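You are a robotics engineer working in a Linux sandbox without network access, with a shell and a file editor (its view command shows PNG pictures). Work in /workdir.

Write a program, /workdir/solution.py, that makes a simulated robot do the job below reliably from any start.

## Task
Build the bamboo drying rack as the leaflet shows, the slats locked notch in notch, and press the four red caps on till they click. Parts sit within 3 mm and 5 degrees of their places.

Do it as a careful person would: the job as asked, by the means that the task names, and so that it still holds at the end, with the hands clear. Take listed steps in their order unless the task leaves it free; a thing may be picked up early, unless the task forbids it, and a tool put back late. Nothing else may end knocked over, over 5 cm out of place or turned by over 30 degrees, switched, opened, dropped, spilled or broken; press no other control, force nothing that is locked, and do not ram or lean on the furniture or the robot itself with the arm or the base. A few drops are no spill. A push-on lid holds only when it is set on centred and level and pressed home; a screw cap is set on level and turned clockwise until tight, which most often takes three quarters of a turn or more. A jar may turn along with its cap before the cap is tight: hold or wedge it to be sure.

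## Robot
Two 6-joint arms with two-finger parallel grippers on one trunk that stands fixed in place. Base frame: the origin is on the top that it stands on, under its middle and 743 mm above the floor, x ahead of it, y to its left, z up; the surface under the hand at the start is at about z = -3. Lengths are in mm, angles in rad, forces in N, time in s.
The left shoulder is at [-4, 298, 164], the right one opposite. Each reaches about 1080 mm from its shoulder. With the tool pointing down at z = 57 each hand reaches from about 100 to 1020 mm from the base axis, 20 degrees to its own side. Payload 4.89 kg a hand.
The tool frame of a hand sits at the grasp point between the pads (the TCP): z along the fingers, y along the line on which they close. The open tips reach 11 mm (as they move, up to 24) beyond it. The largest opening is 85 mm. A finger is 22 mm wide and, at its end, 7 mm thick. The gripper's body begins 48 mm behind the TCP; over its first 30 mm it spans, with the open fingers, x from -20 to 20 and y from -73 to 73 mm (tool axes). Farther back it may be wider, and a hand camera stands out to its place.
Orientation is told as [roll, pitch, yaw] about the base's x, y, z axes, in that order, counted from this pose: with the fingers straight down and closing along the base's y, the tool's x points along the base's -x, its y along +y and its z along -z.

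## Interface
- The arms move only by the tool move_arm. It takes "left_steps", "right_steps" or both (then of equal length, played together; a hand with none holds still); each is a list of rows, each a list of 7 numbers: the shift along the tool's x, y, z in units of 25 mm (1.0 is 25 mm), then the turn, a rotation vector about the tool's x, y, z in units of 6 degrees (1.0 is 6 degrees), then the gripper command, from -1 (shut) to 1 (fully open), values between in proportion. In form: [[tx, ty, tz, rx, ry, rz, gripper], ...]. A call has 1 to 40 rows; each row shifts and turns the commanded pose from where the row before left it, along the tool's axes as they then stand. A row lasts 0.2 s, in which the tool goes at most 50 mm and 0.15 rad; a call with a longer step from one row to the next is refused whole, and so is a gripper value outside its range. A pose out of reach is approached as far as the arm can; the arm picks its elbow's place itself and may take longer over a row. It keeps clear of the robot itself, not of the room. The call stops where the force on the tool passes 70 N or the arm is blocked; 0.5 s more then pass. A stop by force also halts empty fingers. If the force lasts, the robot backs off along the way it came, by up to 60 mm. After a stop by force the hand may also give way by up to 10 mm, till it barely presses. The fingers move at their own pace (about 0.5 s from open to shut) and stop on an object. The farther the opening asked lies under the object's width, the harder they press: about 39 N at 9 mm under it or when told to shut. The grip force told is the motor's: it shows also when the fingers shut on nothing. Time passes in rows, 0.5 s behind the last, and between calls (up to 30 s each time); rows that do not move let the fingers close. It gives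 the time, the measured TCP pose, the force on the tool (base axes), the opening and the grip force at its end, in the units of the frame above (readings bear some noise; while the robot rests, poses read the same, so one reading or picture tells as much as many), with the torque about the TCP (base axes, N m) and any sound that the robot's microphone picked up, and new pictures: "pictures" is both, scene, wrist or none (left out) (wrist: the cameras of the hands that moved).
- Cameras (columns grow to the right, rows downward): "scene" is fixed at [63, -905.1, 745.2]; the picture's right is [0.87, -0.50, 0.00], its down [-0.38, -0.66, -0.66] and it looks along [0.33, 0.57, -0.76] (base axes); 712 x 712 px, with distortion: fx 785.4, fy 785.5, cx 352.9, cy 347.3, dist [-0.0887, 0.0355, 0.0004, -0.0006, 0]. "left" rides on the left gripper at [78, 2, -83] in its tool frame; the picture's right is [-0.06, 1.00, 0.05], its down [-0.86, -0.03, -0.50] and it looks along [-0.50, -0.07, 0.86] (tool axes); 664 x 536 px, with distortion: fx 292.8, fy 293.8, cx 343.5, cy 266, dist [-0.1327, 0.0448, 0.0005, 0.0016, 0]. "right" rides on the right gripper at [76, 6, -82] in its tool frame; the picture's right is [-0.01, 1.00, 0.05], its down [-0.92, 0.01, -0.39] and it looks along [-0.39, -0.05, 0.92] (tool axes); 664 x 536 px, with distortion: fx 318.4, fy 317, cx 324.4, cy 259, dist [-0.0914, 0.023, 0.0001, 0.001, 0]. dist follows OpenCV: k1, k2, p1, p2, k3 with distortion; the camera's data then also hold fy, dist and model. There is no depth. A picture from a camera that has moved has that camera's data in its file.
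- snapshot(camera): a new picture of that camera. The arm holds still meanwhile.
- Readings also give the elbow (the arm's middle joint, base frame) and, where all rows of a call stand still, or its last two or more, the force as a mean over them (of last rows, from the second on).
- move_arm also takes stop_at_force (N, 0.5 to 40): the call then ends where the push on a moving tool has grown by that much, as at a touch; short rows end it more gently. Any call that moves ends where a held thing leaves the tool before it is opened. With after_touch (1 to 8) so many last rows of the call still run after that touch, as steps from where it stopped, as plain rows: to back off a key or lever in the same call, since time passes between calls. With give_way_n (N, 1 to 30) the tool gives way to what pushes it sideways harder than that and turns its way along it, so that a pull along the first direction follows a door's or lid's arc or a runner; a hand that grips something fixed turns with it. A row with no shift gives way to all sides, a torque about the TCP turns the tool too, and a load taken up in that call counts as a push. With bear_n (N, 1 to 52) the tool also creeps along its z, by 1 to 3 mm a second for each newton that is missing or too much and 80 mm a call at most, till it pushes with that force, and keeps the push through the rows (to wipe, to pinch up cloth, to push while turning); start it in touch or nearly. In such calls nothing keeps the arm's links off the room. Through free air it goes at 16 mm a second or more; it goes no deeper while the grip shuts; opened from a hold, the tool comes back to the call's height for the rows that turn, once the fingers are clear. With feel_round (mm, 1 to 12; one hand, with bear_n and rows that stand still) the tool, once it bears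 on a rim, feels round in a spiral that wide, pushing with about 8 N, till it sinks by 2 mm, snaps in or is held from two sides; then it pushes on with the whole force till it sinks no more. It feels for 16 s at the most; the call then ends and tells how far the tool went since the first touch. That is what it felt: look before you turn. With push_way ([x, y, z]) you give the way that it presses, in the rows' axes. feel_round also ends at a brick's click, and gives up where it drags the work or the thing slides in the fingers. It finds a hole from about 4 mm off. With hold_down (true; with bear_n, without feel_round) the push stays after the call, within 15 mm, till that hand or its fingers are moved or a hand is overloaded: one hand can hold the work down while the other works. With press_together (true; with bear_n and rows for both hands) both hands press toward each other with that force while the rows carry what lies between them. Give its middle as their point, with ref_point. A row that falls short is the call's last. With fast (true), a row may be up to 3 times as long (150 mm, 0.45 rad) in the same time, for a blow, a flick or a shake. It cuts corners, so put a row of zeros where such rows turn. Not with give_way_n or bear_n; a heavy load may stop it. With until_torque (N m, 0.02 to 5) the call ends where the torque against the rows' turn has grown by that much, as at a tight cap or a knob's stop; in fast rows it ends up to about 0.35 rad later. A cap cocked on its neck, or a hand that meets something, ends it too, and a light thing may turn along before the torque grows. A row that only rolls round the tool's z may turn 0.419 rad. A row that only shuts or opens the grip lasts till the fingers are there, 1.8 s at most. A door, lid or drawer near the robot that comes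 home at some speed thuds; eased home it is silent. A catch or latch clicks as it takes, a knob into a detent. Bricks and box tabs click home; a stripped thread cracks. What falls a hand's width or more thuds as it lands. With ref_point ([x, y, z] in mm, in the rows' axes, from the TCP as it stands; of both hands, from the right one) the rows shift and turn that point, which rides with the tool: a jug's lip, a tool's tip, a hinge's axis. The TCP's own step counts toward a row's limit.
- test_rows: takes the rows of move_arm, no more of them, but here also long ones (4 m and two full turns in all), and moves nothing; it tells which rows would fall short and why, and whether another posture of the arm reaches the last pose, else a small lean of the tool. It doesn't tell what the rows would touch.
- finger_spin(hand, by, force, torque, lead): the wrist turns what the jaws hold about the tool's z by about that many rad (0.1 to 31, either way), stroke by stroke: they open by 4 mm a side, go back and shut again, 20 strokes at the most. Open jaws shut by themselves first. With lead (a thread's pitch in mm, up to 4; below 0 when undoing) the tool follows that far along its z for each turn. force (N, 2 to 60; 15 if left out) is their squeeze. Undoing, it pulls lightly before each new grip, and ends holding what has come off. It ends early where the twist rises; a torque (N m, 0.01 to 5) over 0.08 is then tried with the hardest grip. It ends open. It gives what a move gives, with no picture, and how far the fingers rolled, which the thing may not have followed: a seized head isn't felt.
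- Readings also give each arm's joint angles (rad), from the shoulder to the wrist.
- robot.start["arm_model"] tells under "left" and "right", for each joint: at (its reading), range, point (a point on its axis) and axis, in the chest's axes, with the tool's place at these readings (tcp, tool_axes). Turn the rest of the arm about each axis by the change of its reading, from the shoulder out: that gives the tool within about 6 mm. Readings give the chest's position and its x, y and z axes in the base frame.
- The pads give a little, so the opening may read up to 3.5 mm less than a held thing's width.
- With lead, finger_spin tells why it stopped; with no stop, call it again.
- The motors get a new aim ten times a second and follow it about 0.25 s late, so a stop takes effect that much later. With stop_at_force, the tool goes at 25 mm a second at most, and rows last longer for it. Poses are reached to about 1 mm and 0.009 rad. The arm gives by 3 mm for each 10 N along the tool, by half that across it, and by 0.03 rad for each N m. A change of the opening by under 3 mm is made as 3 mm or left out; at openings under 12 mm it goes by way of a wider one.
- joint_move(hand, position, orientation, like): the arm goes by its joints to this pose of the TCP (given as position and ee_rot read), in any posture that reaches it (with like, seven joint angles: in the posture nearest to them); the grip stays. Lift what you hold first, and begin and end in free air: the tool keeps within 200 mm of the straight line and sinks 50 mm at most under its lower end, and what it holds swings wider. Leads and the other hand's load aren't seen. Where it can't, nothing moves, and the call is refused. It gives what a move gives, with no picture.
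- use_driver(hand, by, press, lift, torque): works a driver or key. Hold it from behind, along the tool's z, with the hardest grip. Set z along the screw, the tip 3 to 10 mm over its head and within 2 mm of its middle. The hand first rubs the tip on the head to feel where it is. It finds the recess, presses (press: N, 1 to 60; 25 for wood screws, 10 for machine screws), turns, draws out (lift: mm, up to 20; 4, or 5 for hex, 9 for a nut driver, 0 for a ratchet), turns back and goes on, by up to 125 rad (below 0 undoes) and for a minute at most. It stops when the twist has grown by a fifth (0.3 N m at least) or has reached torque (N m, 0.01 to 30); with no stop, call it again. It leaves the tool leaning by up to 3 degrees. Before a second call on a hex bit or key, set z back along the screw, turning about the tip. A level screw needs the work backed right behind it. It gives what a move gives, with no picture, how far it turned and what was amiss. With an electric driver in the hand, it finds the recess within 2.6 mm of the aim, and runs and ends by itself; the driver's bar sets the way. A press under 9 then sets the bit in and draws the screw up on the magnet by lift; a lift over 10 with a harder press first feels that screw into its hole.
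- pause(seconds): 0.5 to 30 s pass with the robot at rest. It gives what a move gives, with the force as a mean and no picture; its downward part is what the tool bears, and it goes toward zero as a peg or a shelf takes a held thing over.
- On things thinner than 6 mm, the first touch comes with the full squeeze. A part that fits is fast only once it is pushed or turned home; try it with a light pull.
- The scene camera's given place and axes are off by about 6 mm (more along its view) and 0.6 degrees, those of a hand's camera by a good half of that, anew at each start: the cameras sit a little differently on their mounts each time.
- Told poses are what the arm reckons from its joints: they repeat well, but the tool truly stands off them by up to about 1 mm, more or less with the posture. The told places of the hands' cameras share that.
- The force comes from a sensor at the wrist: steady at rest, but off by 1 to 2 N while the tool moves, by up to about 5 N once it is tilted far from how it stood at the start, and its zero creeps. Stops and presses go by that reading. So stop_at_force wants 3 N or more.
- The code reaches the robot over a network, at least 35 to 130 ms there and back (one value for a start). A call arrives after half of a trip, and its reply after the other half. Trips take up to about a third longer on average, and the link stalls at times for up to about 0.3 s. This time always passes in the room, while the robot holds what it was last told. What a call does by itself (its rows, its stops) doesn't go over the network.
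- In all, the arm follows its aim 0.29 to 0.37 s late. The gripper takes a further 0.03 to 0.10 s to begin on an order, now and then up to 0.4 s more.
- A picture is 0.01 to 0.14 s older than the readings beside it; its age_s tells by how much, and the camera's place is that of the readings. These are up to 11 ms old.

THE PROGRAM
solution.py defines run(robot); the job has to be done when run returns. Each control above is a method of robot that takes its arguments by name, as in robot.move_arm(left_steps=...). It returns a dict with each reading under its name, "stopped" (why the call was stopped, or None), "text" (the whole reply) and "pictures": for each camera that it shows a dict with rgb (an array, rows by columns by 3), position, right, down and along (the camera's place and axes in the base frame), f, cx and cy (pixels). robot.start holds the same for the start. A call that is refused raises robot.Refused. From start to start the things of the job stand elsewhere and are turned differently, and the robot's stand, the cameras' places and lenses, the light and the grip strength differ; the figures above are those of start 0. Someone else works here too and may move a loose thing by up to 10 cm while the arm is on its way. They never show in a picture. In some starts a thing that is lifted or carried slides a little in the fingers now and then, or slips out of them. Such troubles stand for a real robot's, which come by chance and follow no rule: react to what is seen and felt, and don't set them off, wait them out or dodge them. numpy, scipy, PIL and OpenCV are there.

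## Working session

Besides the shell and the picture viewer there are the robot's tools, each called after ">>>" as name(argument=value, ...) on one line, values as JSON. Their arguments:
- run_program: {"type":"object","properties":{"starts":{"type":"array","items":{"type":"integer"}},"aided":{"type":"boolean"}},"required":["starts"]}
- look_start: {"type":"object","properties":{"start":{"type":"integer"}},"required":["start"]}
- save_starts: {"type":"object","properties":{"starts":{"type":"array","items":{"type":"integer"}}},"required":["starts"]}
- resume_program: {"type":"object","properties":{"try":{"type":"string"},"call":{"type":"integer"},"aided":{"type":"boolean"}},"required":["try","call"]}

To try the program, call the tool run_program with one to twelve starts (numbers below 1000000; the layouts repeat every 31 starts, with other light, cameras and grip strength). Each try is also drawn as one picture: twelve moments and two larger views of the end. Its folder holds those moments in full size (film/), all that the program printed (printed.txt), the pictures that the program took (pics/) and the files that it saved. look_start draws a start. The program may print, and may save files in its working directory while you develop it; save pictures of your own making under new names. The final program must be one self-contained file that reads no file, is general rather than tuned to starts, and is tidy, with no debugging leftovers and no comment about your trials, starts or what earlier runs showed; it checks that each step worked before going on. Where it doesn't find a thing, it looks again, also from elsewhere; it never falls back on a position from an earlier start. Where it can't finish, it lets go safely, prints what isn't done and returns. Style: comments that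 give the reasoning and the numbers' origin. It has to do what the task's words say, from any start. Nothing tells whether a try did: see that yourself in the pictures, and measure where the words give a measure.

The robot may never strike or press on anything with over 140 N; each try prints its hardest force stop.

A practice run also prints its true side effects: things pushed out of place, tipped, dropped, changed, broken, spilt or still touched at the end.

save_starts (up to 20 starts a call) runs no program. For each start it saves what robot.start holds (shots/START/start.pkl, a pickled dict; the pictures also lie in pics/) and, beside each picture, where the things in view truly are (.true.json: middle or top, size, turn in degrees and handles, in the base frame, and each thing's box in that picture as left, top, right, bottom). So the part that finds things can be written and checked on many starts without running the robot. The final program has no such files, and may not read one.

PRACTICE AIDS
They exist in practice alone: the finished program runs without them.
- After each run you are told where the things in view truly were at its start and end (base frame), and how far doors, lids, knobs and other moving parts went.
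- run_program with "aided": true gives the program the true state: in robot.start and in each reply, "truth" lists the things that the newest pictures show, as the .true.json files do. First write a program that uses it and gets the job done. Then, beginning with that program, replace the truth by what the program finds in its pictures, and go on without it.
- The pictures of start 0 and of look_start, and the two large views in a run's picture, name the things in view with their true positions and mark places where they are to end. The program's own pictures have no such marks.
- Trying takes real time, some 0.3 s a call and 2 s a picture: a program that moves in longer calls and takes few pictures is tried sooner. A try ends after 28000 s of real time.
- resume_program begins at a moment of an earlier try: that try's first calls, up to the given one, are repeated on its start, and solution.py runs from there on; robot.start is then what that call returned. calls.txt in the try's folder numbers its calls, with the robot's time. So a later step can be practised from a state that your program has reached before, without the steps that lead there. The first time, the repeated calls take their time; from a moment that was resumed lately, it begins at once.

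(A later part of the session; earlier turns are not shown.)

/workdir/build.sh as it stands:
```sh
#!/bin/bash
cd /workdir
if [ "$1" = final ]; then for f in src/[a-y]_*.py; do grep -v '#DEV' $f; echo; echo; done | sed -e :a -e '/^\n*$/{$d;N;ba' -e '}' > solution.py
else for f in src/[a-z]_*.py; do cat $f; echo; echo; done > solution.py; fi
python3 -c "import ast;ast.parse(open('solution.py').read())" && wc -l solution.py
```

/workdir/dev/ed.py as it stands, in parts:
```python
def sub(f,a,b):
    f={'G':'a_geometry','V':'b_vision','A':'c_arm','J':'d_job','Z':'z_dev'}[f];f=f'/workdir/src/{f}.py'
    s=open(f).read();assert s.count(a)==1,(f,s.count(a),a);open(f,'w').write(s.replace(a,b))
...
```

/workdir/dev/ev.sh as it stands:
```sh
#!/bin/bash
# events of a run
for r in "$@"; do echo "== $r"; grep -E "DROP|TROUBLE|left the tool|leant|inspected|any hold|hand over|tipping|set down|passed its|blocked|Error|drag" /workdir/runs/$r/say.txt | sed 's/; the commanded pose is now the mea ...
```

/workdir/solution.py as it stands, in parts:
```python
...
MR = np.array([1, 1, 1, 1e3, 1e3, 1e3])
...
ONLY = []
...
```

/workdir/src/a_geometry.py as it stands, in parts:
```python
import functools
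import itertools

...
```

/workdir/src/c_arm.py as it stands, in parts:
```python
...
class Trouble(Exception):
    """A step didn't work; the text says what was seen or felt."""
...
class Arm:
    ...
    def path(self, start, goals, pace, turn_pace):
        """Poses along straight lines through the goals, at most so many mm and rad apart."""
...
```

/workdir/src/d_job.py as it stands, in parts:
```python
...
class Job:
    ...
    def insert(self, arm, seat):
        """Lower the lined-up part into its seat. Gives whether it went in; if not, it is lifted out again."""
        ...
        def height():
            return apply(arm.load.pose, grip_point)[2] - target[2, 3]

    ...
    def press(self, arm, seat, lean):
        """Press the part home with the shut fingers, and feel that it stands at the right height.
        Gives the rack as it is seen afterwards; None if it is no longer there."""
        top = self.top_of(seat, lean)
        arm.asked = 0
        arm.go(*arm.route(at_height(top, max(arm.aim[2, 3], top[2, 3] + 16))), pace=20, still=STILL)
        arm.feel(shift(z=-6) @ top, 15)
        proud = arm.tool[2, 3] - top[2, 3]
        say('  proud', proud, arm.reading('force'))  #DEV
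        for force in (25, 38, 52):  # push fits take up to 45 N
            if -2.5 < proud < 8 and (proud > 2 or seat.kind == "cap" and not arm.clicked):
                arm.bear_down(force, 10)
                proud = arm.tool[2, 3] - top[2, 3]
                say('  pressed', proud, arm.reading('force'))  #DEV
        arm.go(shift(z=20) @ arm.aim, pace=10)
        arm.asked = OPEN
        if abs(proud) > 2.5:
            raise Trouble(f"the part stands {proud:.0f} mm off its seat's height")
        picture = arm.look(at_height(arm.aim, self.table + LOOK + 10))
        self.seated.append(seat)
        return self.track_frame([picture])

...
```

```bash
cd /workdir && cat > dev/truthend.py <<'E'
import pickle,sys,numpy as np
def load(d):
    f=open(f'runs/{d}/rec.pkl','rb'); out=[]
    while True:
        try: out.append(pickle.load(f))
        except EOFError: return out
for d in sys.argv[1:]:
    last={}
    for r in load(d):
        if r[0]=='call':
            for t in r[4].get('truth') or []:
                if t['name'] in('peg cap','top rail') and 30<t['foot_top_z'][1]<72: last[t['name'],round(t['centre'][0]/6),round(t['centre'][1]/6)]=(r[1],t)
    print(d)
    for k,(n,t) in sorted(last.items()):
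        print('  ',n,t['name'],t['centre'],t['foot_top_z'],t['tilt'])
E
python3 dev/truthend.py 020_start181 020_start168 | cut -c1-220; grep -E "inserted|proud|pressed|snap| cap " runs/020_start181/say.txt | tail -22 | cut -c1-100
```

```text
020_start181
   399 peg cap [208.0, -119.0, 57.0] [48.0, 66.0] 0
   399 peg cap [218.0, 143.0, 56.0] [47.0, 64.0] 0
   399 peg cap [423.0, -128.0, 56.0] [47.0, 64.0] 0
   399 peg cap [433.0, 134.0, 56.0] [47.0, 64.0] 0
   399 top rail [213.0, 11.0, 40.0] [34.0, 47.0] 0
   399 top rail [428.0, 4.0, 40.0] [34.0, 47.0] 0
020_start168
   310 peg cap [183.0, -227.0, 50.0] [42.0, 58.0] 0
   359 peg cap [184.0, -227.0, 50.0] [42.0, 58.0] 0
   359 peg cap [188.0, 13.0, 49.0] [41.0, 57.0] 0
   359 peg cap [380.0, -231.0, 49.0] [41.0, 57.0] 0
   359 peg cap [385.0, 9.0, 50.0] [42.0, 58.0] 0
   359 top rail [186.0, -108.0, 35.0] [29.0, 41.0] 0
   249 top rail [381.0, -112.0, 61.0] [54.0, 67.0] 0
   359 top rail [383.0, -111.0, 35.0] [29.0, 41.0] 0
#307   inserted -0.06 [-1.6 1.1 9.6]
#311   proud 0.25 [-0.1 -0.4 1.8]
#317 cap right [465.1 -76.2] -0.00 -47.17 0.00 218.58
#327    ! 806.60 ['heard: snap', "stopped in row 19 (right hand): the force on the tool changed by a
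#327   inserted 0.18 [1.7 -0.7 -2.3]
#331   proud 1.75 [-0.5 0.2 1.8]
#332   pressed 1.35 [-5.2 -0.7 26.2]
#338 cap right [443.2 -255.6] -0.00 -122.26 0.00 133.91
#348   inserted 1.31 [-0.6 -1.4 1.9]
#349    ! 854.90 ['heard: snap']
#352   proud 2.75 [0.7 -0.4 1.4]
#353   pressed 2.55 [-2.0 -2.8 23.3]
#354   pressed 2.35 [-3.7 -5.3 37.7]
#355   pressed 2.15 [-6.9 -7.4 51.7]
#363 cap left [486.9 104.8] 0.00 42.92 0.00 393.37
#373    ! 911.40 ['heard: snap', "stopped in row 20 (left hand): the force on the tool changed by as
#373   inserted 0.22 [0.3 1.4 -0.7]
#377   proud 0.55 [-3.5 0.9 14.4]
#382 cap left [480.2 19.5] 0.00 117.78 0.00 320.44
#392    ! 955.10 ['heard: snap', "stopped in row 20 (left hand): the force on the tool changed by as
#392   inserted 0.62 [-1.3 0.3 -1.4]
#396   proud 0.95 [-0.8 0.0 1.3]
```

```bash
cd /workdir && cat dev/ed.py && python3 - <<'E'
import sys; sys.path.insert(0,'dev')
from ed import *
sub(J,'''        if abs(proud) > 2.5:
            raise Trouble(f"the part stands''','''        # A cap stays wherever it clicks, so it gets the task's whole 3 mm, plus the touch's half a mm.
        if abs(proud) > (3.5 if seat.kind == "cap" else 2.5):
            raise Trouble(f"the part stands''')
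sub(G,'''import functools
''','''"""Builds the bamboo drying rack in the leaflet's order: four long slats with their notches up, four
short ones across them with their notches down, two rails over the pegs, and a red cap on each peg.

The hand cameras survey the table, and models of the parts are fitted to the edges in their pictures.
The frame also serves to calibrate the cameras; a touch gives the table's height. Each part is then
looked at, taken, measured in the fingers together with its seat, lowered by feel and pressed home,
and its height is felt. After any trouble the hands are freed, the table is surveyed anew, fallen
parts are stood up, and the step is tried again.
"""

import functools
''')
E
./build.sh
```

```text
def sub(f,a,b):
    f={'G':'a_geometry','V':'b_vision','A':'c_arm','J':'d_job','Z':'z_dev'}[f];f=f'/workdir/src/{f}.py'
    s=open(f).read();assert s.count(a)==1,(f,s.count(a),a);open(f,'w').write(s.replace(a,b))
def block(f,a,b,new):
    f={'G':'a_geometry','V':'b_vision','A':'c_arm','J':'d_job','Z':'z_dev'}[f];f=f'/workdir/src/{f}.py'
    s=open(f).read();assert s.count(a)==1,(a,s.count(a));i=s.index(a);j=s.index(b,i+1);open(f,'w').write(s[:i]+new+s[j:])
1735 solution.pyTraceback (most recent call last):
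  File "<stdin>", line 3, in <module>
NameError: name 'J' is not defined
```

>>> run_program(starts=[311,313,314,315,316,317,319,320], aided=true)

```text
start 311: the program ran to its end; ended at 1143 s after 452 calls; force stops 0; side effects: none; picture: runs/023_start311/film.png
truly, at the start (base frame, mm): rack frame middle [242.0, 23.0, 19.0], turned -97.0 degrees; long slat middle [275.0, -159.0, 0.0], turned -5.0 degrees; short slat middle [359.0, -349.0, 0.0], turned -21.0 degrees; long slat middle [292.0, -193.0, 0.0], turned -7.0 degrees; short slat middle [234.0, -367.0, 0.0], turned -2.0 degrees; long slat middle [264.0, -236.0, 0.0], turned -7.0 degrees; short slat middle [240.0, -411.0, 0.0], turned -6.0 degrees; long slat middle [205.0, -275.0, 0.0], turned -7.0 degrees; short slat middle [390.0, -452.0, 0.0], turned 0.0 degrees; top rail middle [418.0, 289.0, -2.0], turned 171.0 degrees; top rail middle [234.0, 261.0, -2.0], turned -5.0 degrees; peg cap middle [420.0, 189.0, 0.0], turned 52.0 degrees; peg cap middle [422.0, 120.0, 0.0], turned -126.0 degrees; peg cap middle [386.0, 44.0, 0.0], turned 95.0 degrees; peg cap middle [396.0, -89.0, 0.0], turned 145.0 degrees; light switch rocker middle [728.0, 303.0, 496.0], turned to 7.0 degrees (shut -7.0, open 7.0)
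truly, at the end (base frame, mm): rack frame middle [243.0, 21.0, 19.0], turned -97.0 degrees; long slat middle [299.0, 14.0, 12.0], turned 83.0 degrees; short slat middle [235.0, -49.0, 17.0], turned -7.0 degrees; long slat middle [262.0, 19.0, 12.0], turned 83.0 degrees; short slat middle [240.0, -2.0, 17.0], turned -7.0 degrees; long slat middle [225.0, 23.0, 12.0], turned -97.0 degrees; short slat middle [246.0, 44.0, 17.0], turned -7.0 degrees; long slat middle [187.0, 27.0, 12.0], turned 83.0 degrees; short slat middle [252.0, 91.0, 17.0], turned -7.0 degrees; top rail middle [150.0, 32.0, 30.0], turned 83.0 degrees; top rail middle [336.0, 10.0, 30.0], turned -97.0 degrees; peg cap middle [164.0, 146.0, 45.0], turned 169.0 degrees; peg cap middle [350.0, 124.0, 44.0], turned -88.0 degrees; peg cap middle [137.0, -82.0, 45.0], turned -32.0 degrees; peg cap middle [323.0, -104.0, 44.0], turned 94.0 degrees; pink food colour bottle middle [315.0, -672.0, 399.0], turned -97.0 degrees
truly, parts that move: light switch rocker turns from -7 (shut) to 7 (open) degrees: 7 at the start, 7 to 7 on the way, 7 at the end
long slat: the part has slipped out of the fingers
long slat: the part isn't where it was
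The rack is built and its four caps are pressed on.

start 313: the program ran to its end; ended at 874 s after 357 calls; force stops 0; side effects: none; picture: runs/023_start313/film.png
truly, at the start (base frame, mm): rack frame middle [302.0, 32.0, 27.0], turned -91.0 degrees; long slat middle [318.0, -142.0, 7.0], turned -1.0 degrees; short slat middle [348.0, -196.0, 7.0], turned 180.0 degrees; long slat middle [461.0, -327.0, 7.0], turned -2.0 degrees; short slat middle [316.0, -354.0, 7.0], turned -15.0 degrees; long slat middle [314.0, -226.0, 7.0], turned -2.0 degrees; short slat middle [240.0, -398.0, 7.0], turned -9.0 degrees; long slat middle [333.0, -282.0, 7.0], turned 8.0 degrees; short slat middle [283.0, -451.0, 7.0], turned -4.0 degrees; top rail middle [338.0, 295.0, 5.0], turned 8.0 degrees; top rail middle [341.0, 216.0, 5.0], turned -4.0 degrees; peg cap middle [447.0, 171.0, 7.0], turned 102.0 degrees; peg cap middle [446.0, 67.0, 7.0], turned 109.0 degrees; peg cap middle [449.0, 13.0, 7.0], turned -21.0 degrees; peg cap middle [461.0, -67.0, 7.0], turned -152.0 degrees; leaflet middle [588.0, -7.0, 132.0], turned -91.0 degrees
truly, at the end (base frame, mm): rack frame middle [303.0, 31.0, 27.0], turned -90.0 degrees; long slat middle [362.0, 31.0, 19.0], turned 90.0 degrees; short slat middle [302.0, -43.0, 25.0], turned 180.0 degrees; long slat middle [243.0, 31.0, 19.0], turned 90.0 degrees; short slat middle [303.0, 6.0, 25.0], turned 0.0 degrees; long slat middle [322.0, 31.0, 19.0], turned 90.0 degrees; short slat middle [303.0, 56.0, 25.0], turned -1.0 degrees; long slat middle [283.0, 31.0, 19.0], turned 90.0 degrees; short slat middle [304.0, 105.0, 25.0], turned 0.0 degrees; top rail middle [203.0, 32.0, 39.0], turned -91.0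 degrees; top rail middle [401.0, 30.0, 39.0], turned -90.0 degrees; peg cap middle [403.0, 151.0, 53.0], turned 150.0 degrees; peg cap middle [204.0, 153.0, 53.0], turned -131.0 degrees; peg cap middle [202.0, -89.0, 53.0], turned -126.0 degrees; peg cap middle [401.0, -90.0, 55.0], turned 163.0 degrees
The rack is built and its four caps are pressed on.

start 314: the program ran to its end; ended at 962 s after 370 calls; force stops 0; side effects: none; picture: runs/023_start314/film.png
truly, at the start (base frame, mm): rack frame middle [327.0, -90.0, 19.0], turned -79.0 degrees; long slat middle [339.0, -286.0, 0.0], turned -1.0 degrees; short slat middle [420.0, -450.0, 0.0], turned 1.0 degrees; long slat middle [340.0, -337.0, 0.0], turned 9.0 degrees; short slat middle [435.0, -416.0, 0.0], turned 3.0 degrees; long slat middle [389.0, -368.0, 0.0], turned 12.0 degrees; short slat middle [369.0, -557.0, 0.0], turned 16.0 degrees; long slat middle [391.0, -508.0, 0.0], turned 12.0 degrees; short slat middle [540.0, -555.0, 0.0], turned 9.0 degrees; top rail middle [297.0, 119.0, -2.0], turned 7.0 degrees; top rail middle [334.0, 86.0, -2.0], turned 6.0 degrees; peg cap middle [445.0, 17.0, 0.0], turned 92.0 degrees; peg cap middle [408.0, -247.0, 0.0], turned 15.0 degrees; peg cap middle [470.0, -57.0, 0.0], turned 99.0 degrees; peg cap middle [493.0, -189.0, 0.0], turned 94.0 degrees; pink food colour bottle middle [543.0, -790.0, 399.0], turned -83.0 degrees
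truly, at the end (base frame, mm): rack frame middle [328.0, -90.0, 19.0], turned -79.0 degrees; long slat middle [384.0, -80.0, 11.0], turned 100.0 degrees; short slat middle [333.0, -113.0, 17.0], turned 11.0 degrees; long slat middle [346.0, -86.0, 11.0], turned 100.0 degrees; short slat middle [341.0, -160.0, 17.0], turned 11.0 degrees; long slat middle [310.0, -93.0, 11.0], turned 101.0 degrees; short slat middle [324.0, -66.0, 17.0], turned 11.0 degrees; long slat middle [272.0, -101.0, 11.0], turned 101.0 degrees; short slat middle [315.0, -20.0, 17.0], turned 11.0 degrees; top rail middle [234.0, -107.0, 31.0], turned -80.0 degrees; top rail middle [421.0, -73.0, 31.0], turned 101.0 degrees; peg cap middle [400.0, 42.0, 44.0], turned 147.0 degrees; peg cap middle [255.0, -222.0, 44.0], turned -91.0 degrees; peg cap middle [213.0, 7.0, 44.0], turned -107.0 degrees; peg cap middle [443.0, -187.0, 44.0], turned 60.0 degrees
short slat: the part isn't where it was
The rack is built and its four caps are pressed on.

start 315: the program ran to its end; ended at 829 s after 318 calls; force stops 0; side effects: none; picture: runs/023_start315/film.png
truly, at the start (base frame, mm): rack frame middle [339.0, -15.0, 20.0], turned -83.0 degrees; long slat middle [371.0, -201.0, 1.0], turned 8.0 degrees; short slat middle [440.0, -379.0, 1.0], turned 7.0 degrees; long slat middle [401.0, -230.0, 1.0], turned 8.0 degrees; short slat middle [387.0, -424.0, 1.0], turned -7.0 degrees; long slat middle [388.0, -308.0, 1.0], turned 5.0 degrees; short slat middle [334.0, -475.0, 1.0], turned -177.0 degrees; long slat middle [403.0, -340.0, 1.0], turned 7.0 degrees; short slat middle [379.0, -530.0, 1.0], turned 15.0 degrees; top rail middle [314.0, 215.0, 0.0], turned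 3.0 degrees; top rail middle [468.0, 165.0, 0.0], turned -3.0 degrees; peg cap middle [462.0, 85.0, 1.0], turned 134.0 degrees; peg cap middle [511.0, -62.0, 1.0], turned 28.0 degrees; peg cap middle [489.0, -14.0, 1.0], turned 115.0 degrees; peg cap middle [500.0, -128.0, 1.0], turned 11.0 degrees; leaflet middle [636.0, -76.0, 126.0], turned -80.0 degrees
truly, at the end (base frame, mm): rack frame middle [294.0, 5.0, 20.0], turned -80.0 degrees; long slat middle [350.0, 15.0, 13.0], turned 100.0 degrees; short slat middle [306.0, -64.0, 18.0], turned 10.0 degrees; long slat middle [313.0, 8.0, 13.0], turned 100.0 degrees; short slat middle [298.0, -18.0, 18.0], turned 10.0 degrees; long slat middle [276.0, 2.0, 13.0], turned 100.0 degrees; short slat middle [291.0, 29.0, 18.0], turned -170.0 degrees; long slat middle [239.0, -5.0, 13.0], turned 100.0 degrees; short slat middle [282.0, 76.0, 18.0], turned 10.0 degrees; top rail middle [201.0, -10.0, 32.0], turned -80.0 degrees; top rail middle [387.0, 22.0, 32.0], turned -80.0 degrees; peg cap middle [368.0, 135.0, 45.0], turned -170.0 degrees; peg cap middle [182.0, 103.0, 45.0], turned 173.0 degrees; peg cap middle [221.0, -124.0, 45.0], turned 4.0 degrees; peg cap middle [407.0, -92.0, 45.0], turned -21.0 degrees; light switch rocker middle [700.0, 353.0, 497.0], turned to 7.0 degrees (shut -7.0, open 7.0)
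truly, parts that move: light switch rocker turns from -7 (shut) to 7 (open) degrees: 7 at the start, 7 to 7 on the way, 7 at the end
The rack is built and its four caps are pressed on.

start 316: the program ran to its end; ended at 871 s after 342 calls; force stops 0; side effects: none; picture: runs/023_start316/film.png
truly, at the start (base frame, mm): rack frame middle [197.0, 49.0, 27.0], turned -89.0 degrees; long slat middle [231.0, -126.0, 8.0], turned -177.0 degrees; short slat middle [305.0, -299.0, 8.0], turned 11.0 degrees; long slat middle [345.0, -445.0, 8.0], turned 3.0 degrees; short slat middle [343.0, -356.0, 8.0], turned -2.0 degrees; long slat middle [363.0, 290.0, 8.0], turned -3.0 degrees; short slat middle [342.0, -210.0, 8.0], turned 0.0 degrees; long slat middle [251.0, -253.0, 8.0], turned 6.0 degrees; short slat middle [365.0, -172.0, 8.0], turned -4.0 degrees; top rail middle [356.0, -397.0, 6.0], turned 175.0 degrees; top rail middle [315.0, 249.0, 6.0], turned -1.0 degrees; peg cap middle [412.0, 189.0, 8.0], turned 104.0 degrees; peg cap middle [363.0, 320.0, 8.0], turned -167.0 degrees; peg cap middle [411.0, -15.0, 8.0], turned 47.0 degrees; peg cap middle [402.0, -65.0, 8.0], turned 172.0 degrees; leaflet middle [592.0, -16.0, 132.0], turned -89.0 degrees
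truly, at the end (base frame, mm): rack frame middle [198.0, 48.0, 27.0], turned -89.0 degrees; long slat middle [256.0, 48.0, 19.0], turned -90.0 degrees; short slat middle [198.0, 72.0, 25.0], turned 1.0 degrees; long slat middle [139.0, 48.0, 19.0], turned -89.0 degrees; short slat middle [197.0, 121.0, 25.0], turned 1.0 degrees; long slat middle [218.0, 48.0, 19.0], turned -89.0 degrees; short slat middle [198.0, 24.0, 25.0], turned 0.0 degrees; long slat middle [178.0, 48.0, 19.0], turned 90.0 degrees; short slat middle [199.0, -25.0, 25.0], turned 1.0 degrees; top rail middle [100.0, 47.0, 39.0], turned -89.0 degrees; top rail middle [295.0, 49.0, 39.0], turned -90.0 degrees; peg cap middle [294.0, 168.0, 53.0], turned 150.0 degrees; peg cap middle [99.0, 167.0, 53.0], turned -14.0 degrees; peg cap middle [101.0, -72.0, 53.0], turned -102.0 degrees; peg cap middle [296.0, -70.0, 53.0], turned 126.0 degrees; empty pink food colour bottle middle [470.0, -732.0, 406.0], turned -80.0 degrees
The rack is built and its four caps are pressed on.

start 317: the program ran to its end; ended at 1088 s after 434 calls; force stops 0; side effects: none; picture: runs/023_start317/film.png
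truly, at the start (base frame, mm): rack frame middle [345.0, -124.0, 26.0], turned -82.0 degrees; long slat middle [385.0, -284.0, 6.0], turned 10.0 degrees; short slat middle [373.0, -340.0, 6.0], turned -174.0 degrees; long slat middle [316.0, -507.0, 6.0], turned 174.0 degrees; short slat middle [421.0, -455.0, 6.0], turned 2.0 degrees; long slat middle [434.0, -369.0, 6.0], turned 9.0 degrees; short slat middle [421.0, -402.0, 6.0], turned 11.0 degrees; long slat middle [432.0, -568.0, 6.0], turned 14.0 degrees; short slat middle [583.0, -484.0, 6.0], turned 16.0 degrees; top rail middle [395.0, 144.0, 4.0], turned 5.0 degrees; top rail middle [336.0, 84.0, 4.0], turned -4.0 degrees; peg cap middle [532.0, -90.0, 6.0], turned 129.0 degrees; peg cap middle [561.0, -267.0, 6.0], turned 166.0 degrees; peg cap middle [518.0, 49.0, 6.0], turned -160.0 degrees; peg cap middle [495.0, -152.0, 6.0], turned 85.0 degrees; pink food colour bottle middle [583.0, -786.0, 404.0], turned -82.0 degrees
truly, at the end (base frame, mm): rack frame middle [346.0, -124.0, 26.0], turned -82.0 degrees; long slat middle [405.0, -115.0, 18.0], turned 98.0 degrees; short slat middle [357.0, -198.0, 24.0], turned -172.0 degrees; long slat middle [366.0, -121.0, 18.0], turned 98.0 degrees; short slat middle [343.0, -99.0, 24.0], turned 8.0 degrees; long slat middle [287.0, -132.0, 18.0], turned 98.0 degrees; short slat middle [350.0, -148.0, 24.0], turned 8.0 degrees; long slat middle [327.0, -126.0, 18.0], turned 98.0 degrees; short slat middle [336.0, -50.0, 24.0], turned 8.0 degrees; top rail middle [248.0, -138.0, 38.0], turned -82.0 degrees; top rail middle [445.0, -110.0, 38.0], turned -82.0 degrees; peg cap middle [231.0, -17.0, 52.0], turned 53.0 degrees; peg cap middle [265.0, -258.0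, 52.0], turned 54.0 degrees; peg cap middle [428.0, 11.0, 52.0], turned -107.0 degrees; peg cap middle [462.0, -230.0, 52.0], turned 47.0 degrees
long slat: the part has slipped out of the fingers
cap: the part doesn't lie in the fingers as it was taken
The rack is built and its four caps are pressed on.

start 319: the program ran to its end; ended at 821 s after 315 calls; force stops 0; side effects: none; picture: runs/023_start319/film.png
truly, at the start (base frame, mm): rack frame middle [319.0, 64.0, 23.0], turned -84.0 degrees; long slat middle [281.0, -126.0, 2.0], turned -175.0 degrees; short slat middle [501.0, -292.0, 2.0], turned 8.0 degrees; long slat middle [312.0, -176.0, 2.0], turned 0.0 degrees; short slat middle [376.0, -341.0, 2.0], turned 1.0 degrees; long slat middle [326.0, -217.0, 2.0], turned 3.0 degrees; short slat middle [323.0, -393.0, 2.0], turned 5.0 degrees; long slat middle [404.0, -249.0, 2.0], turned 8.0 degrees; short slat middle [358.0, -439.0, 2.0], turned 9.0 degrees; top rail middle [369.0, 334.0, 0.0], turned 4.0 degrees; top rail middle [491.0, 295.0, 0.0], turned -161.0 degrees; peg cap middle [490.0, 210.0, 2.0], turned 103.0 degrees; peg cap middle [456.0, 130.0, 2.0], turned 64.0 degrees; peg cap middle [493.0, 94.0, 2.0], turned 142.0 degrees; peg cap middle [485.0, -100.0, 2.0], turned 55.0 degrees; leaflet middle [626.0, 36.0, 126.0], turned -85.0 degrees
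truly, at the end (base frame, mm): rack frame middle [244.0, 66.0, 23.0], turned -85.0 degrees; long slat middle [308.0, 72.0, 15.0], turned 96.0 degrees; short slat middle [247.0, 39.0, 21.0], turned 6.0 degrees; long slat middle [266.0, 67.0, 15.0], turned 96.0 degrees; short slat middle [252.0, -13.0, 21.0], turned 6.0 degrees; long slat middle [224.0, 64.0, 14.0], turned 95.0 degrees; short slat middle [241.0, 92.0, 21.0], turned 6.0 degrees; long slat middle [181.0, 60.0, 15.0], turned 96.0 degrees; short slat middle [237.0, 145.0, 21.0], turned 6.0 degrees; top rail middle [350.0, 76.0, 36.0], turned -84.0 degrees; top rail middle [139.0, 55.0, 36.0], turned 96.0 degrees; peg cap middle [338.0, 205.0, 51.0], turned 155.0 degrees; peg cap middle [151.0, -73.0, 51.0], turned -50.0 degrees; peg cap middle [126.0, 185.0, 51.0], turned -62.0 degrees; peg cap middle [363.0, -53.0, 51.0], turned 16.0 degrees; empty pink food colour bottle middle [541.0, -699.0, 400.0], turned -76.0 degrees
The rack is built and its four caps are pressed on.

start 320: the program ran to its end; ended at 750 s after 301 calls; force stops 0; side effects: none; picture: runs/023_start320/film.png
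truly, at the start (base frame, mm): rack frame middle [322.0, -3.0, 28.0], turned -82.0 degrees; long slat middle [392.0, -178.0, 7.0], turned 17.0 degrees; short slat middle [391.0, -282.0, 7.0], turned -168.0 degrees; long slat middle [401.0, -241.0, 7.0], turned 6.0 degrees; short slat middle [370.0, -426.0, 7.0], turned 9.0 degrees; long slat middle [324.0, -380.0, 7.0], turned 9.0 degrees; short slat middle [414.0, -462.0, 7.0], turned 5.0 degrees; long slat middle [388.0, -326.0, 7.0], turned 7.0 degrees; short slat middle [400.0, -507.0, 7.0], turned -2.0 degrees; top rail middle [264.0, 217.0, 5.0], turned 15.0 degrees; top rail middle [312.0, 172.0, 5.0], turned 9.0 degrees; peg cap middle [454.0, 153.0, 7.0], turned 110.0 degrees; peg cap middle [452.0, 57.0, 7.0], turned 25.0 degrees; peg cap middle [508.0, -87.0, 7.0], turned -141.0 degrees; peg cap middle [482.0, -55.0, 7.0], turned -16.0 degrees; leaflet middle [623.0, -32.0, 132.0], turned -82.0 degrees
truly, at the end (base frame, mm): rack frame middle [322.0, -3.0, 28.0], turned -83.0 degrees; long slat middle [382.0, 5.0, 19.0], turned 97.0 degrees; short slat middle [332.0, -77.0, 26.0], turned -173.0 degrees; long slat middle [342.0, 0.0, 19.0], turned 97.0 degrees; short slat middle [325.0, -27.0, 26.0], turned 7.0 degrees; long slat middle [263.0, -10.0, 19.0], turned -83.0 degrees; short slat middle [319.0, 23.0, 26.0], turned 7.0 degrees; long slat middle [303.0, -5.0, 19.0], turned 97.0 degrees; short slat middle [313.0, 72.0, 26.0], turned 8.0 degrees; top rail middle [223.0, -15.0, 40.0], turned -83.0 degrees; top rail middle [422.0, 11.0, 40.0], turned -83.0 degrees; peg cap middle [407.0, 132.0, 55.0], turned 162.0 degrees; peg cap middle [207.0, 106.0, 54.0], turned -180.0 degrees; peg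 cap middle [238.0, -137.0, 54.0], turned 106.0 degrees; peg cap middle [438.0, -111.0, 55.0], turned -54.0 degrees; lid middle [548.0, -690.0, 450.0], turned -82.0 degrees
The rack is built and its four caps are pressed on.
```

```bash
cd /workdir && python3 - <<'E'
import sys; sys.path.insert(0,'dev')
from ed import *
sub('J','''        if abs(proud) > 2.5:
            raise Trouble(f"the part stands''','''        # A cap stays wherever it clicks, so it gets the task's whole 3 mm, plus the touch's half a mm.
        if abs(proud) > (3.5 if seat.kind == "cap" else 2.5):
            raise Trouble(f"the part stands''')
sub('G','''import functools
''','''"""Builds the bamboo drying rack in the leaflet's order: four long slats with their notches up, four
short ones across them with their notches down, two rails over the pegs, and a red cap on each peg.

The hand cameras survey the table, and models of the parts are fitted to the edges in their pictures.
The frame also serves to calibrate the cameras; a touch gives the table's height. Each part is then
looked at, taken, measured in the fingers together with its seat, lowered by feel and pressed home,
and its height is felt. After any trouble the hands are freed, the table is surveyed anew, fallen
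parts are stood up, and the step is tried again.
"""

import functools
''')
E
./build.sh; dev/ev.sh 023_start311 023_start314 023_start317; for s in 315 319; do echo == $s; grep -E "  frame" runs/023_start$s/say.txt | head -5 | cut -c1-120; done; grep -B4 -A8 "TROUBLE the part doesn't lie" runs/023_start317/say.txt | cut -c1-200
```

```text
1746 solution.py
== 023_start311
#53   inspected 5 short [233.7 -368.7 3.9] 1.33 -> [234.5 -367.1 0.6] 0 [-0.0 0.0] [91, 93, 49, 53, 77, 79, 55, 70] 
#101    ! 280.20 ['row 5 (right hand): the held thing left the tool']
#137   inspected 5 long [270.8 -239.5 3.9] 1.39 -> [272.0 -239.6 0.9] 0 [-0.0 0.0] [95, 94, 47, 63, 80, 80, 42, 67] 
#158   any hold right long 0 [205.3 -275.0 0.4] [-25.1 0.0 28.7] [21.0 -0.0] berth 64.17 room 3.39
#163 TROUBLE the part isn't where it was
#199   inspected 5 long [264.7 -264.4 5.9] 1.42 -> [265.3 -264.2 0.7] 0 [-0.0 -0.0] [92, 91, 50, 65, 78, 78, 51, 67] 
#246   any hold right short 0 [234.5 -367.1 0.6] [-43.5 0.0 28.3] [14.0 -0.0] berth 21.33 room 3.61
#257   set down [274.9 -158.6 0.4] 0 -0.04
#277   any hold right short 0 [240.5 -410.9 0.4] [-65.8 -4.1 30.6] [7.0 9.9] berth 18.58 room 3.78
#287   set down [274.9 -158.6 0.4] 0 -1.43
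#308   any hold right short 0 [390.6 -451.6 0.5] [2.9 8.1 32.9] [-7.0 -19.8] berth 22.11 room 3.90
#318   set down [274.9 -158.6 0.4] 0 0.54
== 023_start314
#52   inspected 5 short [416.2 -450.4 4.9] 1.40 -> [419.7 -450.0 0.2] 0 [0.0 -0.0] [91, 90, 37, 55, 72, 74, 31, 59] 
#62   inspected 5 short [431.6 -417.0 4.9] 1.40 -> [435.7 -416.5 0.2] 0 [-0.0 -0.0] [92, 92, 30, 47, 74, 75, 29, 53] 
#189   any hold right short 0 [541.2 -556.7 -0.6] [-2.9 -4.1 30.6] [7.0 9.9] berth 34.89 room 5.97
#204 TROUBLE the part isn't where it was
#240   inspected 5 short [536.0 -557.2 6.8] 1.41 -> [539.8 -555.2 0.0] 0 [0.0 -0.0] [83, 83, 40, 52, 74, 73, 36, 54] 
== 023_start317
#52   inspected 5 short [378.6 -341.6 10.0] 1.39 -> [373.6 -340.7 5.5] 0 [-0.0 -0.0] [97, 97, 45, 57, 79, 79, 39, 58] 
#79    ! 231.00 ['row 6 (right hand): the held thing left the tool']
#116   inspected 5 long [426.3 -373.7 12.1] 1.31 -> [425.8 -373.6 5.7] 0 [-0.0 -0.0] [95, 95, 42, 55, 81, 80, 48, 62] 
#155   any hold right long 0 [425.8 -373.6 5.7] [-56.0 4.1 30.6] [7.0 -9.9] berth 261.43 room 3.47
#168   set down [434.6 -369.0 4.7] 0 0.08
#372 TROUBLE the part doesn't lie in the fingers as it was taken
#376   set down [385.8 -284.4 5.0] 0 -2.65
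#413   inspected 5 cap [389.0 -288.2 4.1] 1.49 -> [388.8 -288.2 5.1] 0 [0.0 -0.0] [100, 100, 54, 62, 55, 66, 59, 64, 59, 63, 57, 65, 62, 60] [0.0 0.0]
== 315
#60   frame [3.2 -1.2 -0.0 0.0 -0.1 5.5] 0.07
#62   frame [7.2 4.9 -0.0 0.0 0.0 4.2] 0.20
#62   frame [25.2 41.0 -0.1 -0.1 1.6 36.0] 0.96
#64   frame [0.3 0.8 -0.1 0.5 -0.6 -0.6] 0.85
#73   frame [-0.4 0.3 -0.1 -0.7 -1.2 -1.2] 0.88
== 319
#49   frame [1.2 -1.7 -0.0 -0.1 -0.1 0.6] 0.03
#51   frame [9.4 0.1 -0.1 -0.1 0.1 -5.8] 0.32
#51   frame [9.7 74.3 0.1 1.7 1.3 -7.2] 0.93
#54   frame [-0.6 0.5 -0.1 0.3 -0.4 0.6] 0.80
#64   frame [0.4 -0.2 0.1 0.3 -0.1 1.7] 0.86
#365 cap right [533.0 -90.0] 0.00 128.02 0.00 356.25
#367   part [-0.4 0.1 -0.0 0.0 -0.0 0.0] 1.00 (0.95 0.00 1.00) 0.23
#368   part [0.0 0.1 -0.0 0.0 -0.0 -0.0] 1.00 (0.96 0.00 1.00) 0.21
#372   held [0.5 -0.0 0.0 -0.0 -0.0 -0.0] 0.15 [0.6 0.5 0.5 1.0 1.0 1.0] 14.80
#372 TROUBLE the part doesn't lie in the fingers as it was taken
#376   set down [385.8 -284.4 5.0] 0 -2.65
#403   frame [-0.4 0.2 -0.2 1.7 2.1 0.1] 0.87
#403   sighted cap [389.5 -287.6 4.1] 1.49 -> [389.0 -288.2 5.0] 0 [100, 98, 79, 78, 66, 69, 69, 74, 69, 72, 63, 59, 68, 70] [0.0 0.0]
#403   sighted cap [327.8 309.7 24.1] 1.33 -> [329.4 317.5 26.1] 1 [41, 53, 42, 48, 39, 48, 44, 48, 45, 55, 48, 65, 45, 41] [0.0 0.0]
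#403   sighted cap [204.3 272.9 20.1] 1.25 -> [199.8 275.7 22.9] 1 [42, 49, 51, 51, 49, 38, 40, 49, 43, 49, 49, 59, 47, 53] [0.0 0.0]
#413   inspected 5 cap [389.0 -288.2 4.1] 1.49 -> [388.8 -288.2 5.1] 0 [0.0 -0.0] [100, 100, 54, 62, 55, 66, 59, 64, 59, 63, 57, 65, 62, 60] [0.0 0.0]
#416 cap right [388.8 -288.2] -45.00 128.03 0.00 260.06
#417   part [0.1 -0.0 -0.0 0.0 -0.0 0.0] 1.00 (0.97 0.00 1.00) 0.23
```

View /workdir/runs/023_start317/film.png

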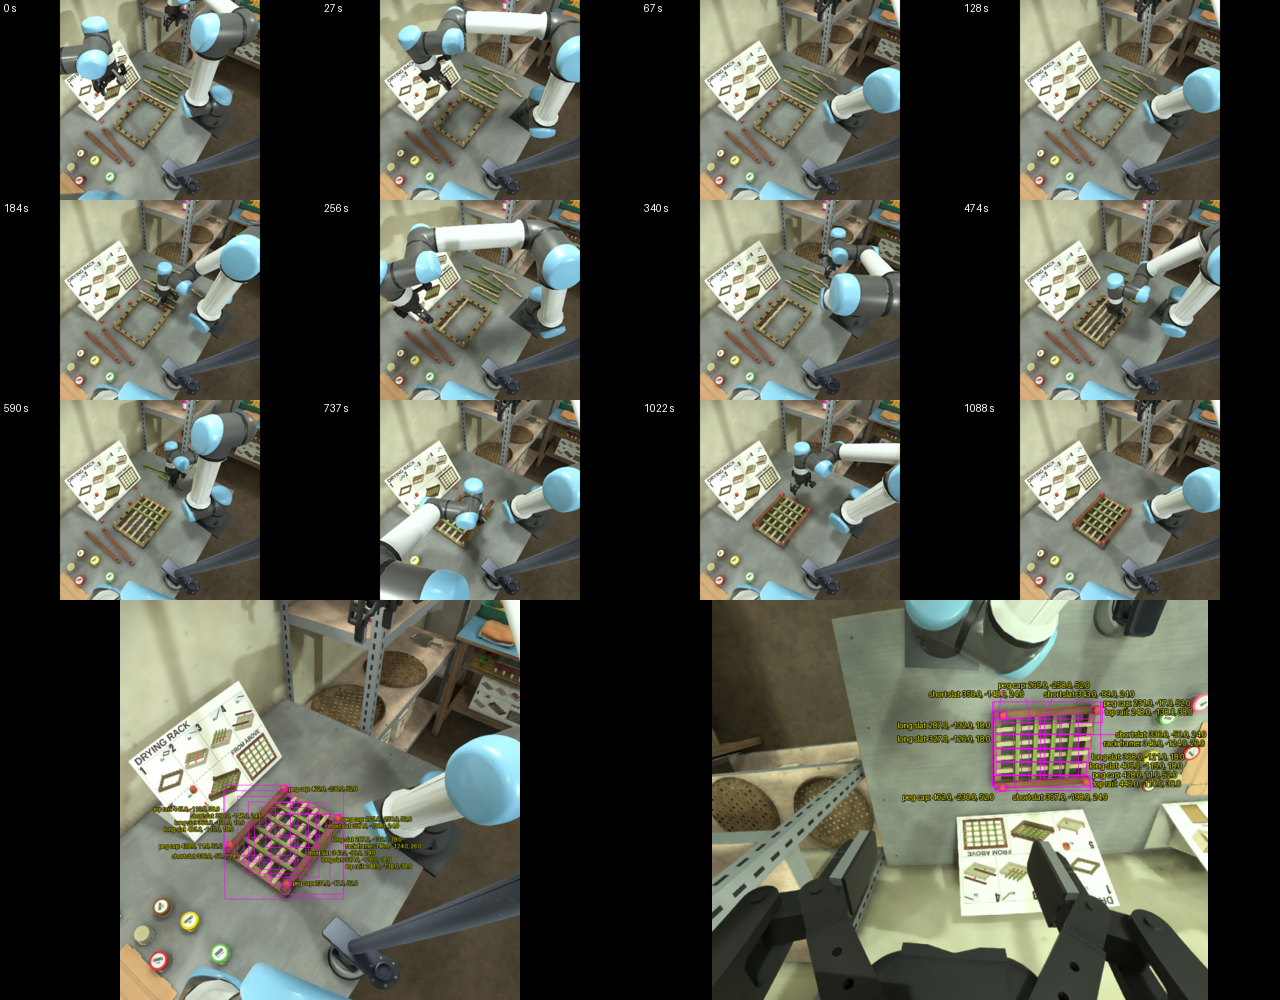

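```bash
cd /workdir && ./build.sh final && cat > dev/lint.py <<'E'
import ast,re,collections
src=open('/workdir/solution.py').read(); tree=ast.parse(src)
words=collections.Counter(re.findall(r'[A-Za-z_]\w*',re.sub(r'#.*','',re.sub(r'"""[\s\S]*?"""','',src))))
for n in ast.walk(tree):
    if isinstance(n,(ast.FunctionDef,ast.ClassDef)) and words[n.name]<2 and n.name!='run': print('unused def',n.name)
    if isinstance(n,ast.FunctionDef):
        st={x.id for x in ast.walk(n) if isinstance(x,ast.Name) and isinstance(x.ctx,ast.Store)}|{a.arg for a in n.args.args}
        ld={x.id for x in ast.walk(n) if isinstance(x,ast.Name) and isinstance(x.ctx,ast.Load)}
        if st-ld-{'_'}: print('unused local',n.name,st-ld-{'_'})
    if isinstance(n,ast.Attribute) and isinstance(n.ctx,ast.Store) and words[n.attr]<2: print('unused attr',n.attr)
for n in tree.body:
    if isinstance(n,ast.Assign):
        for x in ast.walk(n.targets[0]):
            if isinstance(x,ast.Name) and words[x.id]<2: print('unused global',x.id)
import builtins
defined={x.id for x in ast.walk(tree) if isinstance(x,ast.Name) and isinstance(x.ctx,ast.Store)}|{x.name for x in ast.walk(tree) if isinstance(x,(ast.FunctionDef,ast.ClassDef,ast.ExceptHandler))}|{a.arg for a in ast.walk(tree) if isinstance(a,ast.arg)}|{a.asname or a.name for a in ast.walk(tree) if isinstance(a,ast.alias)}|set(dir(builtins))
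print('undefined',{x.id for x in ast.walk(tree) if isinstance(x,ast.Name)}-defined)
for i,l in enumerate(src.split('\n'),1):
    if len(l)>120: print('long',i,len(l),l.strip()[:60])
    if re.search(r'\b(say|dump|MR|DEV|ONLY|truth|trial|open\()',l): print('leftover',i,l)
print('no docstring:',[n.name for n in ast.walk(tree) if isinstance(n,(ast.FunctionDef,ast.ClassDef)) and not ast.get_docstring(n) and n.end_lineno-n.lineno>4])
E
python3 dev/lint.py
```

```text
1665 solution.py
unused local check_hold {'self'}
undefined set()
long 436 121 equations = [edge_equations(member, picture, [*others, *(m f
long 559 128 for i, j in np.argwhere((score > 0.55) & (score >= cv2.dilat
leftover 721     """A step didn't work; the text says what was seen or felt."""
long 815 123 poses += [shift(*start[:3, 3] + share * way) @ turn(z=yaws[0
long 1229 125 if self.reaches(arm, self.hover(turned) @ hold, self.frame.p
long 1397 121 aloft = bar.at(flat(LANE + 15, y, self.table + CARRY, yaw) @
no docstring: ['Job', 'run', '__init__', '__init__', 'look', '__init__', 'install', 'build', 'report']
```

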